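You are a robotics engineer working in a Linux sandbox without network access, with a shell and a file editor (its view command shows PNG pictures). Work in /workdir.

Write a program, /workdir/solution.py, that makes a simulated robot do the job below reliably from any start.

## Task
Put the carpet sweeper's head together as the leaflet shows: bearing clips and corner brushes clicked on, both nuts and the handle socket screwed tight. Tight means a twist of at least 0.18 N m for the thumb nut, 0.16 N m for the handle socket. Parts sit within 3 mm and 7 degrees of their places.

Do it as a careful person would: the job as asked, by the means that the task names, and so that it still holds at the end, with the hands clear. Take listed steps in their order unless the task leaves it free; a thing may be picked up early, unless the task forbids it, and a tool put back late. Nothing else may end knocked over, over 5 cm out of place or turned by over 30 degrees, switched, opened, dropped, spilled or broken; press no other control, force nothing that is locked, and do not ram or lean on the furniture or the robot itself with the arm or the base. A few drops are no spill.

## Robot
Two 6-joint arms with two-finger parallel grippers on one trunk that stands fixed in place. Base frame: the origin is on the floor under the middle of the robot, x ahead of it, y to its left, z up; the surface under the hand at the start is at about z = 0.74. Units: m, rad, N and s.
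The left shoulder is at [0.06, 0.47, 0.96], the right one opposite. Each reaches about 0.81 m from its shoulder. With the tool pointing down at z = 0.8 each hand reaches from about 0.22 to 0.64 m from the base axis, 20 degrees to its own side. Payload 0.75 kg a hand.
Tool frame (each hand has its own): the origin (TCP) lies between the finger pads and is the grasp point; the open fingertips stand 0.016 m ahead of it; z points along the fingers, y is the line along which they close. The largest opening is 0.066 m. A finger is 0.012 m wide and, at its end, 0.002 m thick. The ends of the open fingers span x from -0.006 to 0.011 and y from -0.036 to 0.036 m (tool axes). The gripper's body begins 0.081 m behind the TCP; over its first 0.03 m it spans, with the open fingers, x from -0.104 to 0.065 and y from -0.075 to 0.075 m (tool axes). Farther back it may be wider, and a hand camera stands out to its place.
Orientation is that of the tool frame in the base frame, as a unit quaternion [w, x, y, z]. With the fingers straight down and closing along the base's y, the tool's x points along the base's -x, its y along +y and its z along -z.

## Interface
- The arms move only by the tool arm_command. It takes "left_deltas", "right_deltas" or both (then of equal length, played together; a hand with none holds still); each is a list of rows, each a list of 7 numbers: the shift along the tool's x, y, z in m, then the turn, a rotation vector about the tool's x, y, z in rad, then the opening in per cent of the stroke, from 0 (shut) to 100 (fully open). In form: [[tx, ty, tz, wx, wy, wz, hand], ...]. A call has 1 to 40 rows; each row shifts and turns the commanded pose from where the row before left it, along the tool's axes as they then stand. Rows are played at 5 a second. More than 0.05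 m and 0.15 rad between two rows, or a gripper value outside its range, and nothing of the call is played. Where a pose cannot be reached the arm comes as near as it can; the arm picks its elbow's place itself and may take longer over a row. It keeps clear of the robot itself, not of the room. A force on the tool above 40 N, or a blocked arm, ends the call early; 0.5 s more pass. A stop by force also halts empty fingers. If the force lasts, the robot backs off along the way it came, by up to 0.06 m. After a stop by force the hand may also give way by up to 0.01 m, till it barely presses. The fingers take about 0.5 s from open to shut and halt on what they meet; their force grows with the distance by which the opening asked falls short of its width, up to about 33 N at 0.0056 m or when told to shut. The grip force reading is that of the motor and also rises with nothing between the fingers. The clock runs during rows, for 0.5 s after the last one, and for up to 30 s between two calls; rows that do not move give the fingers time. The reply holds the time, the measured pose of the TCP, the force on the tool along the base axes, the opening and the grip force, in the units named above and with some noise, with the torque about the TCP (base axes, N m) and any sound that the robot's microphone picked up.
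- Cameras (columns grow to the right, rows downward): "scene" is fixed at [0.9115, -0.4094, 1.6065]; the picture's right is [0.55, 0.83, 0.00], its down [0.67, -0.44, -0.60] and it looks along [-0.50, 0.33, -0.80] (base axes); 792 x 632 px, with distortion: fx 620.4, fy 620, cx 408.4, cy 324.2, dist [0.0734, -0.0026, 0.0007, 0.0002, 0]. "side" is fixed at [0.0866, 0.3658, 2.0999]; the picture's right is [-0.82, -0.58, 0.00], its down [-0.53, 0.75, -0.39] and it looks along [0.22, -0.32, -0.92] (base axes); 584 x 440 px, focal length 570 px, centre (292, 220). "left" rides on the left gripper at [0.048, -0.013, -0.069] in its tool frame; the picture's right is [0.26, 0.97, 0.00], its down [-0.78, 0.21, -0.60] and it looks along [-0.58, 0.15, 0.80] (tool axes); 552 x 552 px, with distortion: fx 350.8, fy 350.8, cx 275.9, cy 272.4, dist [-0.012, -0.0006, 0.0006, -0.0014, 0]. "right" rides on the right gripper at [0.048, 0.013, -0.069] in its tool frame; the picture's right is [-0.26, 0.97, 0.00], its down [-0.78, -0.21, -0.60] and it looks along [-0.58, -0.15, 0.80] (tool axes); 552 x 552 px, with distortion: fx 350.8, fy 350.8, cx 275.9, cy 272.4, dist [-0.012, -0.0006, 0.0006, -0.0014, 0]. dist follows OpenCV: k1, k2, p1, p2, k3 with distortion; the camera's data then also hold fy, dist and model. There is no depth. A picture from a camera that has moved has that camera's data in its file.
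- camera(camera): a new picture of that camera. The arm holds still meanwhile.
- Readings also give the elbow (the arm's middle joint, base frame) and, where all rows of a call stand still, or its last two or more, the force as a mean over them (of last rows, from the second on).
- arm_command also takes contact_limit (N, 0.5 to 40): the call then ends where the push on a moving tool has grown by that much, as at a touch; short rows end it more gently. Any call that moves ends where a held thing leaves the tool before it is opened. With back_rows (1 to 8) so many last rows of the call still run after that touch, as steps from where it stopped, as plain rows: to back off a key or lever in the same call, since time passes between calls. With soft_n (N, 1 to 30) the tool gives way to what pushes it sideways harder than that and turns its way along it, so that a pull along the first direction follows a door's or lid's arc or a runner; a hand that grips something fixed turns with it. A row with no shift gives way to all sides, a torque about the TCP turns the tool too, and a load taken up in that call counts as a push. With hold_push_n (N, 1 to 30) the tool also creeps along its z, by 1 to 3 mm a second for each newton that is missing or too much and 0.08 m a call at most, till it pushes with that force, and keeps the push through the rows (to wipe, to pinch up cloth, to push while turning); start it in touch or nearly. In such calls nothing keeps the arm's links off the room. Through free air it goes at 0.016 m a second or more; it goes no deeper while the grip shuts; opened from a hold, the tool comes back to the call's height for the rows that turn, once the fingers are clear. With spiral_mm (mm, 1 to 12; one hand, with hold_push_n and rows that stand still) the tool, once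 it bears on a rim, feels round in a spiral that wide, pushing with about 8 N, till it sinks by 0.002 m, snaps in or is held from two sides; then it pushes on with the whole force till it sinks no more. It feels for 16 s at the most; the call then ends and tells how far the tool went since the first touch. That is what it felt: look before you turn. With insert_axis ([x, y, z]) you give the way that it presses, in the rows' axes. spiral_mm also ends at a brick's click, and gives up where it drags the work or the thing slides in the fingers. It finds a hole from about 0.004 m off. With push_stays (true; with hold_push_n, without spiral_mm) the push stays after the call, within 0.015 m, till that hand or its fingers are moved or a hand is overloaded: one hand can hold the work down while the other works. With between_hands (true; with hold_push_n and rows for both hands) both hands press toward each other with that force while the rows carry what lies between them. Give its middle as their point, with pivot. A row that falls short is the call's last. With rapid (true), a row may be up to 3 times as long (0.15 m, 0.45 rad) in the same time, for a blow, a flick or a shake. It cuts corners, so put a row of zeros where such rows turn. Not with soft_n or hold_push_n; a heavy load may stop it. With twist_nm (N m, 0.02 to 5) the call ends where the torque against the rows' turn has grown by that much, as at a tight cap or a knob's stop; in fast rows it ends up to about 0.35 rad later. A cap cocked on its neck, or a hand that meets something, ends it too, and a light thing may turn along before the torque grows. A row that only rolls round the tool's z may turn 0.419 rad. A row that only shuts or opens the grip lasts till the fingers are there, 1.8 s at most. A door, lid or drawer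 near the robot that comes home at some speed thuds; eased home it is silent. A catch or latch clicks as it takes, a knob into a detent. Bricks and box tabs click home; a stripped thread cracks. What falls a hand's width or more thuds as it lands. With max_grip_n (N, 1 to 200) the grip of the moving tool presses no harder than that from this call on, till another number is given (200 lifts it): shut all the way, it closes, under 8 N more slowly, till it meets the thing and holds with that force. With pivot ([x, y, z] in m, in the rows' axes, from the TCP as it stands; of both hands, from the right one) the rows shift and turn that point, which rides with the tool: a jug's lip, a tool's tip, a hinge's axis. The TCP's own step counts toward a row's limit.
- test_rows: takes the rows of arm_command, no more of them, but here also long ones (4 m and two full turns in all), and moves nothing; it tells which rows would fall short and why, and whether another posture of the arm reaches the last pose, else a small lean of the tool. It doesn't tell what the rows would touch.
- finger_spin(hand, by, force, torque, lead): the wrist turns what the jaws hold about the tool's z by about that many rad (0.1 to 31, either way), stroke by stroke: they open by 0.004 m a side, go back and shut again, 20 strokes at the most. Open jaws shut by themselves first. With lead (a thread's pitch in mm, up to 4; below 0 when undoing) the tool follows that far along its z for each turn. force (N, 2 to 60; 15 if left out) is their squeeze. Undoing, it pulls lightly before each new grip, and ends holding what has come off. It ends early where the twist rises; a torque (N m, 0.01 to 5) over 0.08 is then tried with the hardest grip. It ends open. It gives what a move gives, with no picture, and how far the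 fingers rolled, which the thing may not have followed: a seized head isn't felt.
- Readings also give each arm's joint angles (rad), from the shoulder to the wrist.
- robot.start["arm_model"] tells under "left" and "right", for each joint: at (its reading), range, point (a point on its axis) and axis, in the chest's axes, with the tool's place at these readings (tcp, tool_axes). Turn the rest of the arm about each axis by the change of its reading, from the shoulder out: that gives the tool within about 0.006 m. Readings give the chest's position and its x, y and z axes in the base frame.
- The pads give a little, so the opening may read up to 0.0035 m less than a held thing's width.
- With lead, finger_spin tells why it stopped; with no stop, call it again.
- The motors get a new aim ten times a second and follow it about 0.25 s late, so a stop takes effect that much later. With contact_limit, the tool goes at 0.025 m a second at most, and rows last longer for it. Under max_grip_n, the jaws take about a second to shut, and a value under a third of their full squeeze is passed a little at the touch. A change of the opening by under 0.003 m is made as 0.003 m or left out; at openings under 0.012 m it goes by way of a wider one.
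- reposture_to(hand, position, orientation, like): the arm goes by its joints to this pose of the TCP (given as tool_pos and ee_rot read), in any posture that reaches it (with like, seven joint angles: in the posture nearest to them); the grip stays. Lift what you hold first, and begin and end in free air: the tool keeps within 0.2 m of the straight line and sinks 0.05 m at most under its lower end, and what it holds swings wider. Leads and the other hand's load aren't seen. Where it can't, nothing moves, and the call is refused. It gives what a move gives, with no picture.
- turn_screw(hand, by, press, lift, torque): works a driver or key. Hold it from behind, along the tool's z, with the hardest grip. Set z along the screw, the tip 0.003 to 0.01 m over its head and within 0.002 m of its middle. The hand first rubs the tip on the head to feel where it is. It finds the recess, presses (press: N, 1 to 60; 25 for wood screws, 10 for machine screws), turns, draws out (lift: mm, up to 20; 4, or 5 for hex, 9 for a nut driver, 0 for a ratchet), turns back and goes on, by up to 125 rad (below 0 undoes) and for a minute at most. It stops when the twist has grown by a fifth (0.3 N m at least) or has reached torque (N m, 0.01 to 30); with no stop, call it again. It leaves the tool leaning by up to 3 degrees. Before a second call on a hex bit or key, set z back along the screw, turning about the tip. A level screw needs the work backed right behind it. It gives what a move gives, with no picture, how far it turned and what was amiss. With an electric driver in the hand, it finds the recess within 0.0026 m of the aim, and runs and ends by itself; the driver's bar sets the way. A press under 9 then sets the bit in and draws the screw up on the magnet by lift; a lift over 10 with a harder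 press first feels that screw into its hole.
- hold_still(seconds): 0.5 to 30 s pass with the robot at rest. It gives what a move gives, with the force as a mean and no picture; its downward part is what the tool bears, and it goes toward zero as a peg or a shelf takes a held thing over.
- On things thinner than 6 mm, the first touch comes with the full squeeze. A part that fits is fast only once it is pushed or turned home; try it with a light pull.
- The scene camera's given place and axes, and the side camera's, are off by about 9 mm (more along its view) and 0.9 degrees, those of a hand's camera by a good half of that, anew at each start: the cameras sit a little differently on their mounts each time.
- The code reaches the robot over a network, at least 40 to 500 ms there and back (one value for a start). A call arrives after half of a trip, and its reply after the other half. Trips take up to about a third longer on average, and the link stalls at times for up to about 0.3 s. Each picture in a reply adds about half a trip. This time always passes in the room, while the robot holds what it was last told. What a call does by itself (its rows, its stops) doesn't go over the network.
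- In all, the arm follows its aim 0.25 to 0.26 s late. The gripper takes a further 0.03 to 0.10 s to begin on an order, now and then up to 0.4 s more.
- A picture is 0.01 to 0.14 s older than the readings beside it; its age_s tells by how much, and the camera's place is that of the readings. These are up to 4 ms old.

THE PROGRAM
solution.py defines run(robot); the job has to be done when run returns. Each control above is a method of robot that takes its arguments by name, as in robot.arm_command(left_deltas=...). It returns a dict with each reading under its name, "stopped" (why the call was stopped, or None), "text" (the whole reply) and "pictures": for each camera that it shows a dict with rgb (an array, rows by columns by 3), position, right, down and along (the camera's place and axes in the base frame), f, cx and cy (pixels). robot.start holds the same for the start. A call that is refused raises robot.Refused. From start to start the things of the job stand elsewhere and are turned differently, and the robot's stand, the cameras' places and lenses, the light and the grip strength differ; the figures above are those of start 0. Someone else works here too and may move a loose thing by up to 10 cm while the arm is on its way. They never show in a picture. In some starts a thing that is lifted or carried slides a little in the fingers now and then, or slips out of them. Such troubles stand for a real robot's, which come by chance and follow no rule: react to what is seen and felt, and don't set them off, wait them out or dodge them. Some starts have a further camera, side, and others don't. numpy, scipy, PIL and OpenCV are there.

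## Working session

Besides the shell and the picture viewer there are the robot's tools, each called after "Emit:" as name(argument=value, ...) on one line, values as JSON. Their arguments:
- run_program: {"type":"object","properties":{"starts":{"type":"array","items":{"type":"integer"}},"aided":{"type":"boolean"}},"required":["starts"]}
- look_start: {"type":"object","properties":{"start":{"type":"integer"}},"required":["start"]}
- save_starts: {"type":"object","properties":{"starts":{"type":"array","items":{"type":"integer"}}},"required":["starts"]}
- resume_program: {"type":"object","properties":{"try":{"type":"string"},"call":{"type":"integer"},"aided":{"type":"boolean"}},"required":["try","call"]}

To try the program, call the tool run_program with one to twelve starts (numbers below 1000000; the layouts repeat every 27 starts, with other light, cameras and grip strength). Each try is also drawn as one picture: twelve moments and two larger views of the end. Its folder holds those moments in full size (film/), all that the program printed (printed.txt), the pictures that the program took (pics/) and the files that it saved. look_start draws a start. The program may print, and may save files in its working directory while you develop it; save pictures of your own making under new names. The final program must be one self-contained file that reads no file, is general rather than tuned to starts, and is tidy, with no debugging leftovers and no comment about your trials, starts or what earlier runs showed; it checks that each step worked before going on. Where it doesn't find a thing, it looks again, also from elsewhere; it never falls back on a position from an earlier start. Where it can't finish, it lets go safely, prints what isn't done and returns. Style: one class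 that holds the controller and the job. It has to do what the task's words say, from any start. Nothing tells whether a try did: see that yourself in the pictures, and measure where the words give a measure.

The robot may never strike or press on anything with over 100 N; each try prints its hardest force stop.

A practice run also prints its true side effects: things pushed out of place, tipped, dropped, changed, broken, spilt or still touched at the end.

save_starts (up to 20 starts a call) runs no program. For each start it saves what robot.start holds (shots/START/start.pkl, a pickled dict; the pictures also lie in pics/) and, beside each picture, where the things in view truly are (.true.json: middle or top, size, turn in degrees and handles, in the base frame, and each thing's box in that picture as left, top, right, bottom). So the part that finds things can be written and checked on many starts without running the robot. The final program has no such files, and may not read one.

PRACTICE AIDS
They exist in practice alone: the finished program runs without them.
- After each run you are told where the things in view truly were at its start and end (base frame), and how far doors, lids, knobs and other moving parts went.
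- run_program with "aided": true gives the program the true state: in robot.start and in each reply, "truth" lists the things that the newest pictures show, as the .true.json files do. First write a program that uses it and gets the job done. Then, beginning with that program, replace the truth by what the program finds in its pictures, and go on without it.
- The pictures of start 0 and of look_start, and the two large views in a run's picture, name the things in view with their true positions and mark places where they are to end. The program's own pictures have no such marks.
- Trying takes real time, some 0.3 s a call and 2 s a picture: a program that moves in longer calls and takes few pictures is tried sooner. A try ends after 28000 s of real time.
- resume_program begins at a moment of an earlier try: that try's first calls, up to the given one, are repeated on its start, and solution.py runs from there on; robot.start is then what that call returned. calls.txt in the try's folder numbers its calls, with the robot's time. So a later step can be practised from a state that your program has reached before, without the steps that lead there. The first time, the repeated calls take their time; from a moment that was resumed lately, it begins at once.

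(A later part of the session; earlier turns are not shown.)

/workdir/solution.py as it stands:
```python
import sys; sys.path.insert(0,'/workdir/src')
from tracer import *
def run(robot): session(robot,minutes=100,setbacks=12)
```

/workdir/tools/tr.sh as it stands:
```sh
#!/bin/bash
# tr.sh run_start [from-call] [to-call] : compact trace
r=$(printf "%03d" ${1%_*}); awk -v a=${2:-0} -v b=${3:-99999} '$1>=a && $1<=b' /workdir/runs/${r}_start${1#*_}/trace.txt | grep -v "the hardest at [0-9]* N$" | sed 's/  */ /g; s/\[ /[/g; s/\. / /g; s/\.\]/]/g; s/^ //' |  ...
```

Emit:
run_program(starts=[231,232,233,234,235,236,237,238,239,241,242,243], aided=true)

```text
start 231: the program ran to its end; ended at 1665 s after 1109 calls; force stops 0; side effects: none; picture: runs/045_start231/film.png
truly, at the start (base frame, m): brush roller middle [0.62, -0.285, 0.773], turned 0.0 degrees; sweeper wheel middle [0.529, -0.195, 0.773], turned 0.0 degrees; sweeper wheel middle [0.529, -0.253, 0.773], turned 0.0 degrees; fluff pan middle [0.422, 0.365, 0.771], turned -90.0 degrees; brush comb middle [0.415, 0.185, 0.771], turned -90.0 degrees; sweeper wheel middle [0.529, -0.311, 0.773], turned 0.0 degrees; sweeper wheel middle [0.529, -0.369, 0.773], turned 0.0 degrees; fluff pan middle [0.3, 0.354, 0.763], turned 91.0 degrees; brush comb middle [0.355, 0.185, 0.771], turned -90.0 degrees; sweeper hood middle [0.57, 0.325, 0.772], turned -90.0 degrees; handle yoke middle [0.415, -0.035, 0.775], turned 0.0 degrees; bearing clip middle [0.52, -0.143, 0.752], turned -120.0 degrees; corner brush middle [0.36, -0.19, 0.759], turned 39.0 degrees; thumb nut middle [0.301, 0.065, 0.747], turned -33.0 degrees; bearing clip middle [0.577, -0.156, 0.752], turned -50.0 degrees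; corner brush middle [0.391, -0.368, 0.759], turned 86.0 degrees
truly, at the end (base frame, m): brush roller middle [0.557, 0.021, 0.775], turned -1.0 degrees; sweeper wheel middle [0.59, 0.104, 0.775], turned -1.0 degrees; sweeper wheel middle [0.526, 0.105, 0.775], turned -1.0 degrees; fluff pan middle [0.505, 0.021, 0.783], turned -91.0 degrees; brush comb middle [0.584, 0.02, 0.785], turned 90.0 degrees; brush comb middle [0.531, 0.02, 0.785], turned 90.0 degrees; sweeper hood middle [0.557, 0.019, 0.799], turned -90.0 degrees; handle yoke middle [0.557, 0.019, 0.841], turned 90.0 degrees; bearing clip middle [0.557, -0.052, 0.79], turned 90.0 degrees; corner brush middle [0.478, 0.147, 0.774], turned -169.0 degrees; thumb nut middle [0.637, 0.019, 0.839], turned 120.0 degrees; bearing clip middle [0.558, 0.091, 0.79], turned -90.0 degrees; corner brush middle [0.476, -0.107, 0.774], turned 51.0 degrees; thumb nut middle [0.477, 0.02, 0.839], turned -43.0 degrees; handle socket middle [0.557, 0.019, 0.884], turned 108.0 degrees; yellow t-shirt middle [0.699, 0.592, 0.772], its own corners (two of the hem, then the upper outer ends) [[0.695, 0.671, 0.741], [0.703, 0.599, 0.741], [0.601, 0.543, 0.741], [0.776, 0.647, 0.741]], the middle of its top edge [0.676, 0.508, 0.745], 20% lying open

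start 232: the program ran to its end; ended at 2061 s after 1109 calls; force stops 1, the hardest at 40 N; side effects: none; picture: runs/045_start232/film.png
truly, at the start (base frame, m): brush roller middle [0.62, -0.335, 0.773], turned 0.0 degrees; sweeper wheel middle [0.53, -0.245, 0.773], turned 0.0 degrees; sweeper wheel middle [0.53, -0.303, 0.773], turned 0.0 degrees; fluff pan middle [0.422, 0.315, 0.771], turned -90.0 degrees; brush comb middle [0.415, 0.135, 0.771], turned -90.0 degrees; sweeper wheel middle [0.53, -0.361, 0.773], turned 0.0 degrees; sweeper wheel middle [0.53, -0.419, 0.773], turned 0.0 degrees; fluff pan middle [0.337, 0.321, 0.771], turned 56.0 degrees; brush comb middle [0.355, 0.135, 0.771], turned -90.0 degrees; sweeper hood middle [0.582, 0.248, 0.772], turned -81.0 degrees; handle yoke middle [0.415, -0.085, 0.775], turned 0.0 degrees; bearing clip middle [0.415, -0.303, 0.752], turned -1.0 degrees; corner brush middle [0.344, -0.108, 0.759], turned 94.0 degrees; thumb nut middle [0.301, 0.207, 0.747], turned -174.0 degrees; bearing clip middle [0.395, -0.219, 0.752], turned -11.0 degrees; corner brush middle [0.449, -0.428, 0.759], turned -135.0 degrees
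truly, at the end (base frame, m): brush roller middle [0.557, -0.026, 0.775], turned 0.0 degrees; sweeper wheel middle [0.589, 0.059, 0.775], turned 0.0 degrees; sweeper wheel middle [0.526, 0.059, 0.775], turned 0.0 degrees; fluff pan middle [0.608, -0.027, 0.783], turned 90.0 degrees; brush comb middle [0.585, -0.025, 0.785], turned -90.0 degrees; sweeper wheel middle [0.59, -0.11, 0.775], turned 1.0 degrees; sweeper wheel middle [0.526, -0.111, 0.775], turned 0.0 degrees; fluff pan middle [0.507, -0.026, 0.783], turned 91.0 degrees; brush comb middle [0.531, -0.025, 0.785], turned -90.0 degrees; sweeper hood middle [0.558, -0.026, 0.799], turned -89.0 degrees; handle yoke middle [0.557, -0.026, 0.841], turned 90.0 degrees; bearing clip middle [0.558, -0.097, 0.79], turned 90.0 degrees; corner brush middle [0.477, 0.101, 0.774], turned 109.0 degrees; thumb nut middle [0.638, -0.025, 0.839], turned -131.0 degrees; bearing clip middle [0.558, 0.046, 0.79], turned 90.0 degrees; corner brush middle [0.478, -0.153, 0.774], turned -174.0 degrees

start 233: the program ran to its end; ended at 1508 s after 1068 calls; force stops 0; side effects: none; picture: runs/045_start233/film.png
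truly, at the start (base frame, m): brush roller middle [0.67, -0.335, 0.773], turned 0.0 degrees; sweeper wheel middle [0.579, -0.245, 0.773], turned 0.0 degrees; sweeper wheel middle [0.579, -0.303, 0.773], turned 0.0 degrees; fluff pan middle [0.472, 0.315, 0.771], turned -90.0 degrees; brush comb middle [0.465, 0.135, 0.771], turned -90.0 degrees; sweeper wheel middle [0.579, -0.361, 0.773], turned 0.0 degrees; sweeper wheel middle [0.579, -0.419, 0.773], turned 0.0 degrees; fluff pan middle [0.382, 0.358, 0.771], turned 80.0 degrees; brush comb middle [0.405, 0.135, 0.771], turned -90.0 degrees; sweeper hood middle [0.62, 0.275, 0.772], turned -90.0 degrees; handle yoke middle [0.465, -0.085, 0.775], turned 0.0 degrees; bearing clip middle [0.462, -0.258, 0.752], turned 138.0 degrees; corner brush middle [0.497, -0.344, 0.759], turned -6.0 degrees; thumb nut middle [0.361, 0.171, 0.749], turned -101.0 degrees; bearing clip middle [0.524, -0.206, 0.752], turned 126.0 degrees; corner brush middle [0.492, -0.422, 0.759], turned -82.0 degrees
truly, at the end (base frame, m): brush roller middle [0.607, -0.026, 0.775], turned 0.0 degrees; sweeper wheel middle [0.639, 0.059, 0.775], turned 0.0 degrees; sweeper wheel middle [0.575, 0.059, 0.775], turned 0.0 degrees; fluff pan middle [0.658, -0.027, 0.783], turned -90.0 degrees; brush comb middle [0.633, -0.026, 0.785], turned -90.0 degrees; sweeper wheel middle [0.639, -0.111, 0.775], turned 1.0 degrees; sweeper wheel middle [0.575, -0.111, 0.775], turned -1.0 degrees; fluff pan middle [0.554, -0.027, 0.783], turned -90.0 degrees; brush comb middle [0.58, -0.026, 0.785], turned -90.0 degrees; sweeper hood middle [0.607, -0.026, 0.799], turned -90.0 degrees; handle yoke middle [0.607, -0.026, 0.841], turned 90.0 degrees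; bearing clip middle [0.607, 0.045, 0.79], turned 90.0 degrees; corner brush middle [0.527, 0.101, 0.774], turned 22.0 degrees; thumb nut middle [0.527, -0.026, 0.839], turned -152.0 degrees; bearing clip middle [0.607, -0.098, 0.79], turned 90.0 degrees; corner brush middle [0.527, -0.153, 0.774], turned -52.0 degrees

start 234: the program ran to its end; ended at 1496 s after 1029 calls; force stops 0; side effects: none; picture: runs/045_start234/film.png
truly, at the start (base frame, m): brush roller middle [0.62, -0.335, 0.773], turned 0.0 degrees; sweeper wheel middle [0.53, -0.245, 0.773], turned 0.0 degrees; sweeper wheel middle [0.53, -0.303, 0.773], turned 0.0 degrees; fluff pan middle [0.417, 0.334, 0.771], turned 92.0 degrees; brush comb middle [0.415, 0.135, 0.771], turned -90.0 degrees; sweeper wheel middle [0.53, -0.361, 0.773], turned 0.0 degrees; sweeper wheel middle [0.53, -0.419, 0.773], turned 0.0 degrees; fluff pan middle [0.324, 0.338, 0.771], turned 68.0 degrees; brush comb middle [0.355, 0.135, 0.771], turned -90.0 degrees; sweeper hood middle [0.569, 0.289, 0.772], turned 3.0 degrees; handle yoke middle [0.415, -0.085, 0.775], turned 0.0 degrees; bearing clip middle [0.48, -0.282, 0.752], turned 153.0 degrees; corner brush middle [0.329, -0.349, 0.759], turned -130.0 degrees; thumb nut middle [0.37, 0.031, 0.755], turned -96.0 degrees; bearing clip middle [0.422, -0.243, 0.752], turned -43.0 degrees; corner brush middle [0.414, -0.408, 0.759], turned -121.0 degrees
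truly, at the end (base frame, m): brush roller middle [0.56, -0.025, 0.775], turned 0.0 degrees; sweeper wheel middle [0.592, 0.06, 0.775], turned 0.0 degrees; sweeper wheel middle [0.528, 0.061, 0.775], turned 0.0 degrees; fluff pan middle [0.508, -0.025, 0.783], turned 90.0 degrees; brush comb middle [0.587, -0.024, 0.785], turned -90.0 degrees; sweeper wheel middle [0.591, -0.11, 0.775], turned 0.0 degrees; sweeper wheel middle [0.527, -0.109, 0.775], turned 0.0 degrees; fluff pan middle [0.61, -0.025, 0.783], turned 90.0 degrees; brush comb middle [0.533, -0.023, 0.785], turned -90.0 degrees; sweeper hood middle [0.56, -0.025, 0.799], turned -90.0 degrees; handle yoke middle [0.56, -0.024, 0.841], turned 90.0 degrees; bearing clip middle [0.56, 0.047, 0.79], turned 90.0 degrees; corner brush middle [0.481, 0.103, 0.774], turned -148.0 degrees; thumb nut middle [0.48, -0.024, 0.839], turned 21.0 degrees; bearing clip middle [0.56, -0.096, 0.79], turned 90.0 degrees; corner brush middle [0.48, -0.151, 0.774], turned -90.0 degrees

start 235: the program ran to its end; ended at 1839 s after 1074 calls; force stops 0; side effects: none; picture: runs/045_start235/film.png
truly, at the start (base frame, m): brush roller middle [0.67, -0.335, 0.773], turned 0.0 degrees; sweeper wheel middle [0.579, -0.245, 0.773], turned 0.0 degrees; sweeper wheel middle [0.579, -0.303, 0.773], turned 0.0 degrees; fluff pan middle [0.482, 0.346, 0.771], turned -112.0 degrees; brush comb middle [0.465, 0.135, 0.771], turned -90.0 degrees; sweeper wheel middle [0.579, -0.361, 0.773], turned 0.0 degrees; sweeper wheel middle [0.579, -0.419, 0.773], turned 0.0 degrees; fluff pan middle [0.402, 0.315, 0.771], turned -90.0 degrees; brush comb middle [0.405, 0.135, 0.771], turned -90.0 degrees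; sweeper hood middle [0.697, 0.32, 0.772], turned -82.0 degrees; handle yoke middle [0.465, -0.085, 0.775], turned 0.0 degrees; bearing clip middle [0.588, -0.203, 0.752], turned -81.0 degrees; corner brush middle [0.374, -0.393, 0.759], turned -101.0 degrees; thumb nut middle [0.542, 0.142, 0.755], turned -102.0 degrees; bearing clip middle [0.453, -0.211, 0.752], turned 163.0 degrees; corner brush middle [0.456, -0.371, 0.759], turned -156.0 degrees
truly, at the end (base frame, m): brush roller middle [0.609, -0.031, 0.775], turned 0.0 degrees; sweeper wheel middle [0.64, 0.053, 0.775], turned 0.0 degrees; sweeper wheel middle [0.577, 0.053, 0.775], turned 0.0 degrees; fluff pan middle [0.661, -0.031, 0.783], turned 90.0 degrees; brush comb middle [0.636, -0.032, 0.785], turned -90.0 degrees; sweeper wheel middle [0.641, -0.117, 0.775], turned 1.0 degrees; sweeper wheel middle [0.577, -0.117, 0.775], turned 0.0 degrees; fluff pan middle [0.558, -0.031, 0.783], turned -90.0 degrees; brush comb middle [0.582, -0.033, 0.785], turned -90.0 degrees; sweeper hood middle [0.609, -0.032, 0.799], turned 90.0 degrees; handle yoke middle [0.608, -0.031, 0.841], turned 90.0 degrees; bearing clip middle [0.608, 0.04, 0.79], turned 90.0 degrees; corner brush middle [0.528, 0.095, 0.774], turned -28.0 degrees; thumb nut middle [0.688, -0.032, 0.839], turned 48.0 degrees; bearing clip middle [0.609, -0.103, 0.79], turned 90.0 degrees; corner brush middle [0.529, -0.159, 0.774], turned -53.0 degrees
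Setback: the pan is not where it was.

start 236: the program ran to its end; ended at 1970 s after 1108 calls; force stops 0; side effects: none; picture: runs/045_start236/film.png
truly, at the start (base frame, m): brush roller middle [0.62, -0.335, 0.773], turned 0.0 degrees; sweeper wheel middle [0.53, -0.245, 0.773], turned 0.0 degrees; sweeper wheel middle [0.53, -0.303, 0.773], turned 0.0 degrees; fluff pan middle [0.422, 0.315, 0.771], turned -90.0 degrees; brush comb middle [0.415, 0.135, 0.771], turned -90.0 degrees; sweeper wheel middle [0.53, -0.361, 0.773], turned 0.0 degrees; sweeper wheel middle [0.53, -0.419, 0.773], turned 0.0 degrees; fluff pan middle [0.303, 0.392, 0.768], turned 83.0 degrees; brush comb middle [0.355, 0.135, 0.771], turned -90.0 degrees; sweeper hood middle [0.585, 0.316, 0.772], turned 94.0 degrees; handle yoke middle [0.415, -0.085, 0.775], turned 0.0 degrees; bearing clip middle [0.464, -0.247, 0.752], turned 90.0 degrees; corner brush middle [0.314, -0.343, 0.757], turned -29.0 degrees; thumb nut middle [0.363, 0.031, 0.755], turned 99.0 degrees; bearing clip middle [0.388, -0.33, 0.752], turned -4.0 degrees; corner brush middle [0.373, -0.413, 0.759], turned 87.0 degrees
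truly, at the end (base frame, m): brush roller middle [0.557, -0.029, 0.775], turned 0.0 degrees; sweeper wheel middle [0.588, 0.055, 0.775], turned 0.0 degrees; sweeper wheel middle [0.524, 0.055, 0.775], turned 0.0 degrees; fluff pan middle [0.505, -0.029, 0.783], turned -90.0 degrees; brush comb middle [0.584, -0.03, 0.785], turned -90.0 degrees; sweeper wheel middle [0.588, -0.114, 0.775], turned 0.0 degrees; sweeper wheel middle [0.524, -0.114, 0.775], turned 0.0 degrees; fluff pan middle [0.607, -0.031, 0.783], turned 90.0 degrees; brush comb middle [0.53, -0.029, 0.785], turned -90.0 degrees; sweeper hood middle [0.555, -0.029, 0.799], turned -90.0 degrees; handle yoke middle [0.556, -0.03, 0.841], turned -90.0 degrees; bearing clip middle [0.557, 0.042, 0.79], turned 90.0 degrees; corner brush middle [0.477, 0.098, 0.774], turned 36.0 degrees; thumb nut middle [0.477, -0.029, 0.839], turned -54.0 degrees; bearing clip middle [0.556, -0.101, 0.79], turned 90.0 degrees; corner brush middle [0.476, -0.156, 0.774], turned -164.0 degrees
Setback: stopped in row 6 (right hand): the held thing left the tool; the commanded pose is now the measured one.

start 237: the program ran to its end; ended at 2128 s after 1190 calls; force stops 0; side effects: none; picture: runs/045_start237/film.png
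truly, at the start (base frame, m): brush roller middle [0.67, -0.285, 0.773], turned 0.0 degrees; sweeper wheel middle [0.579, -0.195, 0.773], turned 0.0 degrees; sweeper wheel middle [0.579, -0.253, 0.773], turned 0.0 degrees; fluff pan middle [0.472, 0.365, 0.771], turned -90.0 degrees; brush comb middle [0.465, 0.185, 0.771], turned -90.0 degrees; sweeper wheel middle [0.579, -0.311, 0.773], turned 0.0 degrees; sweeper wheel middle [0.579, -0.369, 0.773], turned 0.0 degrees; fluff pan middle [0.402, 0.365, 0.771], turned -90.0 degrees; brush comb middle [0.405, 0.185, 0.771], turned -90.0 degrees; sweeper hood middle [0.62, 0.325, 0.772], turned -90.0 degrees; handle yoke middle [0.465, -0.035, 0.775], turned 0.0 degrees; bearing clip middle [0.484, -0.23, 0.752], turned -34.0 degrees; corner brush middle [0.39, -0.292, 0.759], turned -70.0 degrees; thumb nut middle [0.361, 0.003, 0.749], turned 79.0 degrees; bearing clip middle [0.724, -0.259, 0.752], turned -106.0 degrees; corner brush middle [0.503, -0.307, 0.759], turned -155.0 degrees
truly, at the end (base frame, m): brush roller middle [0.611, 0.026, 0.775], turned 0.0 degrees; sweeper wheel middle [0.642, 0.111, 0.775], turned 0.0 degrees; sweeper wheel middle [0.578, 0.111, 0.775], turned 0.0 degrees; fluff pan middle [0.661, 0.026, 0.783], turned -90.0 degrees; brush comb middle [0.638, 0.027, 0.785], turned 90.0 degrees; sweeper wheel middle [0.643, -0.058, 0.775], turned 0.0 degrees; sweeper wheel middle [0.578, -0.059, 0.775], turned 0.0 degrees; fluff pan middle [0.56, 0.026, 0.783], turned -89.0 degrees; brush comb middle [0.584, 0.026, 0.785], turned -90.0 degrees; sweeper hood middle [0.61, 0.026, 0.799], turned -90.0 degrees; handle yoke middle [0.61, 0.026, 0.841], turned 90.0 degrees; bearing clip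 middle [0.61, 0.098, 0.79], turned -89.0 degrees; corner brush middle [0.53, 0.153, 0.774], turned 126.0 degrees; thumb nut middle [0.69, 0.027, 0.839], turned 162.0 degrees; bearing clip middle [0.611, -0.045, 0.79], turned 91.0 degrees; corner brush middle [0.531, -0.101, 0.774], turned 70.0 degrees
Setback: the socket lies otherwise than it seemed.
Setback: the brush lies otherwise than it seemed.
Setback: the nut was missed.
Setback: the nut is off its stud.
Setback: no way to bring the nut to its seat.
Setback: no way to bring the nut to its seat.
Setback: no way to bring the nut to its seat.
Setback: no way to bring the nut to its seat.
Setback: no way to bring the nut to its seat.
Setback: no way to bring the nut to its seat.

start 238: the program ran to its end; ended at 1755 s after 1124 calls; force stops 0; side effects: none; picture: runs/045_start238/film.png
truly, at the start (base frame, m): brush roller middle [0.62, -0.285, 0.773], turned 0.0 degrees; sweeper wheel middle [0.529, -0.195, 0.773], turned 0.0 degrees; sweeper wheel middle [0.529, -0.253, 0.773], turned 0.0 degrees; fluff pan middle [0.432, 0.421, 0.771], turned 83.0 degrees; brush comb middle [0.415, 0.185, 0.771], turned -90.0 degrees; sweeper wheel middle [0.529, -0.311, 0.773], turned 0.0 degrees; sweeper wheel middle [0.529, -0.369, 0.773], turned 0.0 degrees; fluff pan middle [0.334, 0.354, 0.771], turned 58.0 degrees; brush comb middle [0.355, 0.185, 0.771], turned -90.0 degrees; sweeper hood middle [0.57, 0.325, 0.772], turned -90.0 degrees; handle yoke middle [0.415, -0.035, 0.775], turned 0.0 degrees; bearing clip middle [0.471, -0.219, 0.752], turned -47.0 degrees; corner brush middle [0.354, -0.281, 0.759], turned 113.0 degrees; thumb nut middle [0.311, 0.18, 0.749], turned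 140.0 degrees; bearing clip middle [0.471, -0.254, 0.752], turned -58.0 degrees; corner brush middle [0.371, -0.364, 0.759], turned 133.0 degrees
truly, at the end (base frame, m): brush roller middle [0.558, 0.022, 0.775], turned 0.0 degrees; sweeper wheel middle [0.589, 0.108, 0.775], turned 1.0 degrees; sweeper wheel middle [0.525, 0.108, 0.775], turned 0.0 degrees; fluff pan middle [0.611, 0.024, 0.783], turned 90.0 degrees; brush comb middle [0.583, 0.023, 0.785], turned 90.0 degrees; sweeper wheel middle [0.59, -0.062, 0.775], turned 0.0 degrees; sweeper wheel middle [0.526, -0.062, 0.775], turned 0.0 degrees; fluff pan middle [0.507, 0.023, 0.783], turned 90.0 degrees; brush comb middle [0.53, 0.024, 0.785], turned -90.0 degrees; sweeper hood middle [0.558, 0.022, 0.799], turned -90.0 degrees; handle yoke middle [0.557, 0.023, 0.841], turned 90.0 degrees; bearing clip middle [0.558, -0.048, 0.79], turned 91.0 degrees; corner brush middle [0.477, 0.15, 0.774], turned -52.0 degrees; thumb nut middle [0.478, 0.023, 0.839], turned 119.0 degrees; bearing clip middle [0.557, 0.095, 0.79], turned -89.0 degrees; corner brush middle [0.478, -0.104, 0.774], turned 169.0 degrees
Setback: stopped in row 1 (left hand): the held thing left the tool; the commanded pose is now the measured one.

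start 239: the program ran to its end; ended at 1929 s after 1205 calls; force stops 0; side effects: none; picture: runs/045_start239/film.png
truly, at the start (base frame, m): brush roller middle [0.62, -0.335, 0.773], turned 0.0 degrees; sweeper wheel middle [0.529, -0.245, 0.773], turned 0.0 degrees; sweeper wheel middle [0.529, -0.303, 0.773], turned 0.0 degrees; fluff pan middle [0.422, 0.315, 0.771], turned -90.0 degrees; brush comb middle [0.415, 0.135, 0.771], turned -90.0 degrees; sweeper wheel middle [0.529, -0.361, 0.773], turned 0.0 degrees; sweeper wheel middle [0.529, -0.419, 0.773], turned 0.0 degrees; fluff pan middle [0.329, 0.322, 0.771], turned 85.0 degrees; brush comb middle [0.355, 0.135, 0.771], turned -90.0 degrees; sweeper hood middle [0.554, 0.257, 0.772], turned 93.0 degrees; handle yoke middle [0.415, -0.085, 0.775], turned 0.0 degrees; bearing clip middle [0.552, -0.195, 0.752], turned 160.0 degrees; corner brush middle [0.335, -0.219, 0.759], turned -90.0 degrees; thumb nut middle [0.337, 0.026, 0.755], turned -64.0 degrees; bearing clip middle [0.395, -0.29, 0.752], turned -180.0 degrees; corner brush middle [0.392, -0.476, 0.756], turned -145.0 degrees
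truly, at the end (base frame, m): brush roller middle [0.555, -0.026, 0.775], turned 0.0 degrees; sweeper wheel middle [0.588, 0.058, 0.775], turned -1.0 degrees; sweeper wheel middle [0.523, 0.057, 0.775], turned 0.0 degrees; fluff pan middle [0.606, -0.027, 0.783], turned 90.0 degrees; brush comb middle [0.582, -0.027, 0.785], turned -90.0 degrees; sweeper wheel middle [0.588, -0.112, 0.775], turned 0.0 degrees; fluff pan middle [0.503, -0.027, 0.783], turned -89.0 degrees; brush comb middle [0.529, -0.027, 0.785], turned -90.0 degrees; sweeper hood middle [0.555, -0.028, 0.799], turned -90.0 degrees; handle yoke middle [0.555, -0.028, 0.841], turned 90.0 degrees; bearing clip middle [0.556, -0.099, 0.79], turned 91.0 degrees; corner brush middle [0.475, 0.099, 0.774], turned -74.0 degrees; thumb nut middle [0.636, -0.027, 0.839], turned 14.0 degrees; bearing clip middle [0.555, 0.044, 0.79], turned 91.0 degrees; corner brush middle [0.476, -0.155, 0.774], turned -169.0 degrees; thumb nut middle [0.476, -0.028, 0.839], turned -128.0 degrees

start 241: the program ran to its end; ended at 1562 s after 1039 calls; force stops 0; side effects: none; picture: runs/045_start241/film.png
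truly, at the start (base frame, m): brush roller middle [0.57, -0.335, 0.773], turned 0.0 degrees; sweeper wheel middle [0.479, -0.245, 0.773], turned 0.0 degrees; sweeper wheel middle [0.479, -0.303, 0.773], turned 0.0 degrees; fluff pan middle [0.372, 0.315, 0.771], turned -90.0 degrees; brush comb middle [0.365, 0.135, 0.771], turned -90.0 degrees; sweeper wheel middle [0.479, -0.361, 0.773], turned 0.0 degrees; sweeper wheel middle [0.479, -0.419, 0.773], turned 0.0 degrees; fluff pan middle [0.302, 0.315, 0.771], turned -90.0 degrees; brush comb middle [0.305, 0.135, 0.771], turned -90.0 degrees; sweeper hood middle [0.52, 0.275, 0.772], turned -90.0 degrees; handle yoke middle [0.365, -0.085, 0.775], turned 0.0 degrees; bearing clip middle [0.361, -0.237, 0.752], turned -174.0 degrees; corner brush middle [0.364, -0.471, 0.757], turned 100.0 degrees; thumb nut middle [0.305, -0.015, 0.755], turned -90.0 degrees; bearing clip middle [0.53, -0.2, 0.752], turned 114.0 degrees; corner brush middle [0.425, -0.474, 0.756], turned -110.0 degrees
truly, at the end (base frame, m): brush roller middle [0.508, -0.027, 0.775], turned 0.0 degrees; sweeper wheel middle [0.54, 0.057, 0.775], turned -1.0 degrees; sweeper wheel middle [0.477, 0.058, 0.775], turned -1.0 degrees; fluff pan middle [0.56, -0.027, 0.783], turned 90.0 degrees; brush comb middle [0.534, -0.027, 0.785], turned -90.0 degrees; sweeper wheel middle [0.539, -0.113, 0.775], turned 0.0 degrees; sweeper wheel middle [0.475, -0.112, 0.775], turned -1.0 degrees; fluff pan middle [0.456, -0.027, 0.783], turned 90.0 degrees; brush comb middle [0.481, -0.027, 0.785], turned -90.0 degrees; sweeper hood middle [0.508, -0.028, 0.799], turned -90.0 degrees; handle yoke middle [0.507, -0.028, 0.841], turned 90.0 degrees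; bearing clip middle [0.507, -0.099, 0.79], turned 90.0 degrees; corner brush middle [0.429, 0.1, 0.774], turned 79.0 degrees; thumb nut middle [0.588, -0.028, 0.839], turned 38.0 degrees; bearing clip middle [0.508, 0.044, 0.79], turned 90.0 degrees; corner brush middle [0.427, -0.154, 0.774], turned -53.0 degrees

start 242: the program ran to its end; ended at 1857 s after 1099 calls; force stops 0; side effects: none; picture: runs/045_start242/film.png
truly, at the start (base frame, m): brush roller middle [0.62, -0.335, 0.773], turned 0.0 degrees; sweeper wheel middle [0.529, -0.245, 0.773], turned 0.0 degrees; sweeper wheel middle [0.529, -0.303, 0.773], turned 0.0 degrees; fluff pan middle [0.422, 0.315, 0.771], turned -90.0 degrees; brush comb middle [0.415, 0.135, 0.771], turned -90.0 degrees; sweeper wheel middle [0.529, -0.361, 0.773], turned 0.0 degrees; sweeper wheel middle [0.529, -0.419, 0.773], turned 0.0 degrees; fluff pan middle [0.352, 0.315, 0.771], turned -90.0 degrees; brush comb middle [0.355, 0.135, 0.771], turned -90.0 degrees; sweeper hood middle [0.585, 0.307, 0.772], turned 95.0 degrees; handle yoke middle [0.415, -0.085, 0.775], turned 0.0 degrees; bearing clip middle [0.423, -0.308, 0.752], turned -42.0 degrees; corner brush middle [0.357, -0.191, 0.759], turned -1.0 degrees; thumb nut middle [0.301, 0.036, 0.747], turned -31.0 degrees; bearing clip middle [0.478, -0.268, 0.752], turned -25.0 degrees; corner brush middle [0.465, -0.402, 0.759], turned 5.0 degrees
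truly, at the end (base frame, m): brush roller middle [0.559, -0.025, 0.775], turned 0.0 degrees; sweeper wheel middle [0.591, 0.061, 0.775], turned -1.0 degrees; sweeper wheel middle [0.526, 0.061, 0.775], turned 0.0 degrees; fluff pan middle [0.611, -0.023, 0.783], turned -90.0 degrees; brush comb middle [0.587, -0.024, 0.785], turned -90.0 degrees; sweeper wheel middle [0.591, -0.109, 0.775], turned 0.0 degrees; sweeper wheel middle [0.527, -0.109, 0.775], turned 0.0 degrees; fluff pan middle [0.508, -0.023, 0.783], turned 90.0 degrees; brush comb middle [0.532, -0.024, 0.785], turned -90.0 degrees; sweeper hood middle [0.559, -0.023, 0.799], turned -90.0 degrees; handle yoke middle [0.558, -0.024, 0.841], turned 90.0 degrees; bearing clip middle [0.559, -0.095, 0.79], turned 91.0 degrees; corner brush middle [0.479, 0.103, 0.774], turned -48.0 degrees; thumb nut middle [0.639, -0.024, 0.839], turned 19.0 degrees; bearing clip middle [0.559, 0.048, 0.79], turned 90.0 degrees; corner brush middle [0.479, -0.151, 0.774], turned 6.0 degrees
Setback: the pan is not where it was.

start 243: the program ran to its end; ended at 1679 s after 1071 calls; force stops 0; side effects: none; picture: runs/045_start243/film.png
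truly, at the start (base frame, m): brush roller middle [0.62, -0.335, 0.773], turned 0.0 degrees; sweeper wheel middle [0.529, -0.245, 0.773], turned 0.0 degrees; sweeper wheel middle [0.529, -0.303, 0.773], turned 0.0 degrees; fluff pan middle [0.422, 0.353, 0.771], turned -74.0 degrees; brush comb middle [0.415, 0.135, 0.771], turned -90.0 degrees; sweeper wheel middle [0.529, -0.361, 0.773], turned 0.0 degrees; sweeper wheel middle [0.529, -0.419, 0.773], turned 0.0 degrees; fluff pan middle [0.352, 0.315, 0.771], turned -90.0 degrees; brush comb middle [0.355, 0.135, 0.771], turned -90.0 degrees; sweeper hood middle [0.57, 0.275, 0.772], turned -90.0 degrees; handle yoke middle [0.415, -0.085, 0.775], turned 0.0 degrees; bearing clip middle [0.4, -0.324, 0.752], turned -68.0 degrees; corner brush middle [0.381, -0.243, 0.759], turned -104.0 degrees; thumb nut middle [0.314, 0.085, 0.752], turned 154.0 degrees; bearing clip middle [0.453, -0.189, 0.752], turned 113.0 degrees; corner brush middle [0.392, -0.46, 0.759], turned 90.0 degrees
truly, at the end (base frame, m): brush roller middle [0.555, -0.027, 0.775], turned 0.0 degrees; sweeper wheel middle [0.586, 0.059, 0.775], turned 0.0 degrees; sweeper wheel middle [0.523, 0.058, 0.775], turned 0.0 degrees; fluff pan middle [0.605, -0.027, 0.783], turned -89.0 degrees; brush comb middle [0.582, -0.027, 0.785], turned -90.0 degrees; sweeper wheel middle [0.588, -0.111, 0.775], turned 1.0 degrees; sweeper wheel middle [0.524, -0.112, 0.775], turned 0.0 degrees; fluff pan middle [0.503, -0.027, 0.783], turned 91.0 degrees; brush comb middle [0.529, -0.026, 0.785], turned -90.0 degrees; sweeper hood middle [0.554, -0.027, 0.799], turned -90.0 degrees; handle yoke middle [0.555, -0.027, 0.841], turned 90.0 degrees; corner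 brush middle [0.474, 0.1, 0.774], turned -148.0 degrees; thumb nut middle [0.635, -0.026, 0.839], turned 156.0 degrees; corner brush middle [0.476, -0.154, 0.774], turned 46.0 degrees; thumb nut middle [0.475, -0.027, 0.839], turned 110.0 degrees; handle socket middle [0.555, -0.027, 0.884], turned 50.0 degrees
```

```bash
cd /workdir; for d in runs/045_*; do cp $d/trace.txt keep/$(basename $d).txt; echo $d $(grep -c . $d/trace.txt) $(tail -1 $d/trace.txt | cut -c1-60); done; n=$(grep "== step 20" runs/045_start237/trace.txt | awk '{print $1}'); W=170 tools/tr.sh 45_237 $n | head -120
```

```text
runs/045_start231 1048 1109 1665 == finished
runs/045_start232 1056 1109 2060 == finished
runs/045_start233 1013 1068 1508 == finished
runs/045_start234 976 1029 1496 == finished
runs/045_start235 1020 1074 1839 == finished
runs/045_start236 1035 1108 1970 == finished
runs/045_start237 1136 1190 2127 Traceback (most recent call last): | else: asser
runs/045_start238 1076 1124 1755 == finished
runs/045_start239 1125 1205 1928 == finished
runs/045_start241 985 1039 1562 == finished
runs/045_start242 1054 1099 1856 == finished
runs/045_start243 1023 1071 1679 == finished
849 1556 shift r miss [1.1 0.6 4.4] F [-2 -2 -4] w40.5 
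849 1556 == step 20 call 849
849 1556 install nut [-80 0 91]
849 1556 plan nut@[-157 61 7]t0 r>[-80 -0 91]SEAT lean 0 0 goal tilt 0 cpu 0.5
849 1556 thread nut@[-157 61 7]t0 r>[-80 -0 91]SEAT
849 1556 pick nut@[-157 61 7]t0 r>[-80 -0 91]SEAT
852 1564 see r S0.63 b0.68 f0.53 nut s0.72 [-157.3 60.1 7.3] t0
853 1567 shift r miss [0.6 0.5 -0.1] F [1 2 3] w40.5 
854 1567 see r S0.56 b0.58 f0.44 nut s0.72 [-157.4 60.4 7.4] t0
855 1569 shift r miss [-0.1 -1.3 -0.9] F [-1 0 3] w40.5 
856 1569 see r S0.62 b0.59 f0.62 nut s0.69 [-157.4 60.5 7.3] t0
857 1571 shift r miss [-0.5 -0.4 -1.2] F [-3 -4 3] w40.5 
858 1571 see r S0.57 b0.56 f0.62 nut s0.70 [-157.4 60.6 7.2] t0
859 1573 shift r miss [0.1 0.4 2.1] F [3 5 -5] w40.5 
860 1573 see r S0.60 b0.56 f0.66 nut s0.72 [-157.4 60.5 7.4] t0
861 1576 shift r miss [-0 0.1 1.9] F [1 2 2] w40.5 
862 1576 see r S0.54 b0.61 f0.50 nut s0.73 [-157.9 60 7.4] t0
863 1578 grip r 0.0 -> 21.1
864 1580 shift r miss [0.2 0.3 -0.4] F [0 -0 -6] w21.1 
866 1588 !! reposture_to heard: thud | stopped (right hand): the held thing left the tool
867 1588 see r S0.75 b0.70 f0.00 nut s0.00 err [0.7 0.7 24.8] [0.1 0.2 -5.5] in hand [-3.4 -0 13.4]
868 1590 shift r miss [-0.5 -0.4 -3.9] F [2 2 4] w0.0 [-0.5 -0.5 11.2] [-0.5 0.1 -5.4]
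869 1590 swivel nut 0.17 [-89.9 155.8 -0.1]
869 1590 see r S0.76 b0.71 f0.00 nut s0.17 err [-0.4 -0.6 11 ] [-0.5 0.1 -5.4] in hand [-3.4 -0 13.4]
870 1592 shift r miss [-0.3 -0.4 -1.6] F [4 4 -3] w0.0 [-0.3 -0.4 13.5] [-0.2 0 -5.4]
871 1592 swivel nut 0.13 [-89.9 155.8 -0.1]
871 1592 see r S0.73 b0.69 f0.00 nut s0.13 err [-0.2 -0.2 14 ] [-0.2 0 -5.4] in hand [-3.4 -0 13.4]
871 1592 feel right nut@[-81 -0 105]t0 [-80 0 91] 0.0126 0.0010
873 1600 see r S0.74 b0.70 f0.00 nut s0.00 err [-0.6 -1.1 7.1] [-0.2 0 -5.4] in hand [-3.4 -0 13.4]
873 1600 engage nut@[-81 -1 98]t0 r>[-80 -0 91]SEAT
873 1600 grip r 0.0 -> 0.0
874 1602 TROUBLE the nut was missed
874 1602 withdraw
876 1605 grip r 8.0 -> 8.2
877 1607 shift r miss [-0.2 0.3 0.7] F [-0 -1 -5] w8.2 
878 1608 seek
878 1608 install nut [-80 0 91]
878 1608 screw nut@[-81 -1 98]t0
881 1611 see r S0.65 b0.77 f0.00 nut:0.15
881 1611 TROUBLE the nut is off its stud
881 1611 withdraw
883 1614 seek
886 1618 see r S0.75 b0.72 f0.63 
886 1618 stock cpu 0.4 nut[-182 56 7]:1.78
886 1618 examine nut [-182 56 7]
890 1633 see l S0.75 b0.69 f0.68 
890 1633 adopt nut [-182 57 7] 0.0020
890 1633 install nut [-80 0 91]
890 1633 plan nut@[-182 56 7]t0 NONE cpu 0.5
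890 1633 clear_way nut@[-182 56 7]t0 [-80 0 91]
890 1633 plan nut@[-182 56 7]t0 NONE cpu 0.5
893 1639 see r S0.62 b0.67 f0.00 
894 1642 shift r miss [-0.3 -0.6 -0.5] F [2 -0 4] w41.1 
895 1642 see r S0.61 b0.66 f0.00 
896 1645 shift r miss [0 -0.4 0.1] F [2 -0 3] w41.1 
897 1645 see r S0.68 b0.68 f0.00 
900 1652 see l S0.70 b0.74 f0.00 
901 1654 shift l miss [0.1 -0.9 1.1] F [1 -3 4] w34.0 
902 1654 see l S0.72 b0.73 f0.00 
903 1657 shift l miss [0.3 -0 0.2] F [3 -3 4] w34.0 
904 1657 see l S0.69 b0.71 f0.00 
905 1659 grip r 0.0 -> 30.9
906 1660 grip l 0.0 -> 23.8
911 1673 grip r 41.0 -> 41.1
912 1675 grip l 34.0 -> 33.7
913 1677 shift r miss [0.7 0 1.7] F [1 -0 -5] w41.1 
914 1677 see r S0.68 b0.71 f0.00 
915 1681 shift l miss [0.1 -0.3 -0.5] F [0 -1 -5] w33.7 
916 1681 see l S0.66 b0.76 f0.00 
916 1681 plan nut@[-182 56 7]t0 NONE cpu 0.9
916 1681 TROUBLE no way to bring the nut to its seat
916 1681 withdraw
918 1685 seek
918 1685 install nut [-80 0 91]
921 1688 see r S0.69 b0.70 f0.00 
922 1690 shift r miss [0 1 -0.3] F [2 1 4] w41.1 
923 1690 see r S0.70 b0.70 f0.00 
924 1693 shift r miss [-0.4 -0.4 0.2] F [2 2 3] w41.1 
925 1693 see r S0.70 b0.70 f0.00 
928 1696 see l S0.69 b0.75 f0.00 
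929 1699 shift l miss [0 -0.3 0.6] F [2 -2 3] w33.7 
930 1699 see l S0.71 b0.74 f0.00 
931 1702 shift l miss [-0.2 0.3 -0.1] F [2 -1 3] w33.7 
932 1702 see l S0.70 b0.70 f0.00 
933 1704 grip r 0.0 -> 30.9
934 1705 grip l 0.0 -> 23.8
939 1718 grip r 41.0 -> 41.1
940 1719 grip l 34.0 -> 34.0
941 1722 shift r miss [1 0.3 0.8] F [0 -0 -6] w41.1 
942 1722 see r S0.70 b0.68 f0.00 
943 1726 shift l miss [-0.1 0.2 -1.4] F [-1 1 -5] w34.0 
944 1726 see l S0.71 b0.73 f0.00 
944 1726 plan nut@[-182 56 7]t0 NONE cpu 0.5
944 1726 clear_way nut@[-182 56 7]t0 [-80 0 91]
944 1726 plan nut@[-182 56 7]t0 NONE cpu 0.5
947 1730 see r S0.68 b0.70 f0.00 
948 1733 shift r miss [-0.4 0.5 -0.6] F [2 -0 4] w41.1 
949 1733 see r S0.67 b0.67 f0.00 
950 1735 shift r miss [-0.8 -0.1 -0.5] F [-0 -1 3] w41.1 
951 1735 see r S0.66 b0.67 f0.00 
954 1739 see l S0.72 b0.74 f0.00 
955 1741 shift l miss [-0.1 -0.6 0.8] F [2 -2 4] w34.0 
956 1741 see l S0.70 b0.73 f0.00 
957 1744 shift l miss [-0.6 0.5 -0.1] F [2 -3 4] w34.0 
958 1744 see l S0.70 b0.71 f0.00 
959 1746 grip r 0.0 -> 30.9
960 1748 grip l 0.0 -> 23.8
966 1762 grip r 41.0 -> 41.1
967 1764 grip l 34.0 -> 33.7
968 1766 shift r miss [-0.7 -0.1 1.7] F [-1 -0 -5] w41.1 
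969 1766 see r S0.67 b0.71 f0.00 
970 1770 shift l miss [-0.2 0.3 -1.8] F [-2 1 -6] w33.7 
971 1770 see l S0.65 b0.75 f0.00 
971 1770 plan nut@[-182 56 7]t0 NONE cpu 0.8
971 1770 TROUBLE no way to bring the nut to its seat
971 1770 withdraw
973 1774 seek
973 1774 install nut [-80 0 91]
976 1776 see r S0.70 b0.71 f0.00 
977 1779 shift r miss [0.3 0.2 -0.1] F [2 2 3] w41.1 
```

```bash
cd /workdir; ls; wc -l src/*.py; cat tools/go.sh
```

```text
keep
old
pics
runs
shots
solution.py
src
start0
tools
v
    89 src/belief.py
   149 src/detect.py
    71 src/dev.py
     9 src/devlog.py
   136 src/kin.py
   162 src/models.py
   228 src/motion.py
   138 src/plan.py
    97 src/seek.py
   157 src/shapes.py
   271 src/sight.py
   146 src/tracer.py
   175 src/vision.py
   526 src/work.py
  2354 total
#!/bin/bash
# go.sh "args to session"
cat > /workdir/solution.py <<F
import sys; sys.path.insert(0,'/workdir/src')
from tracer import *
def run(robot): session(robot,$1)
F
```

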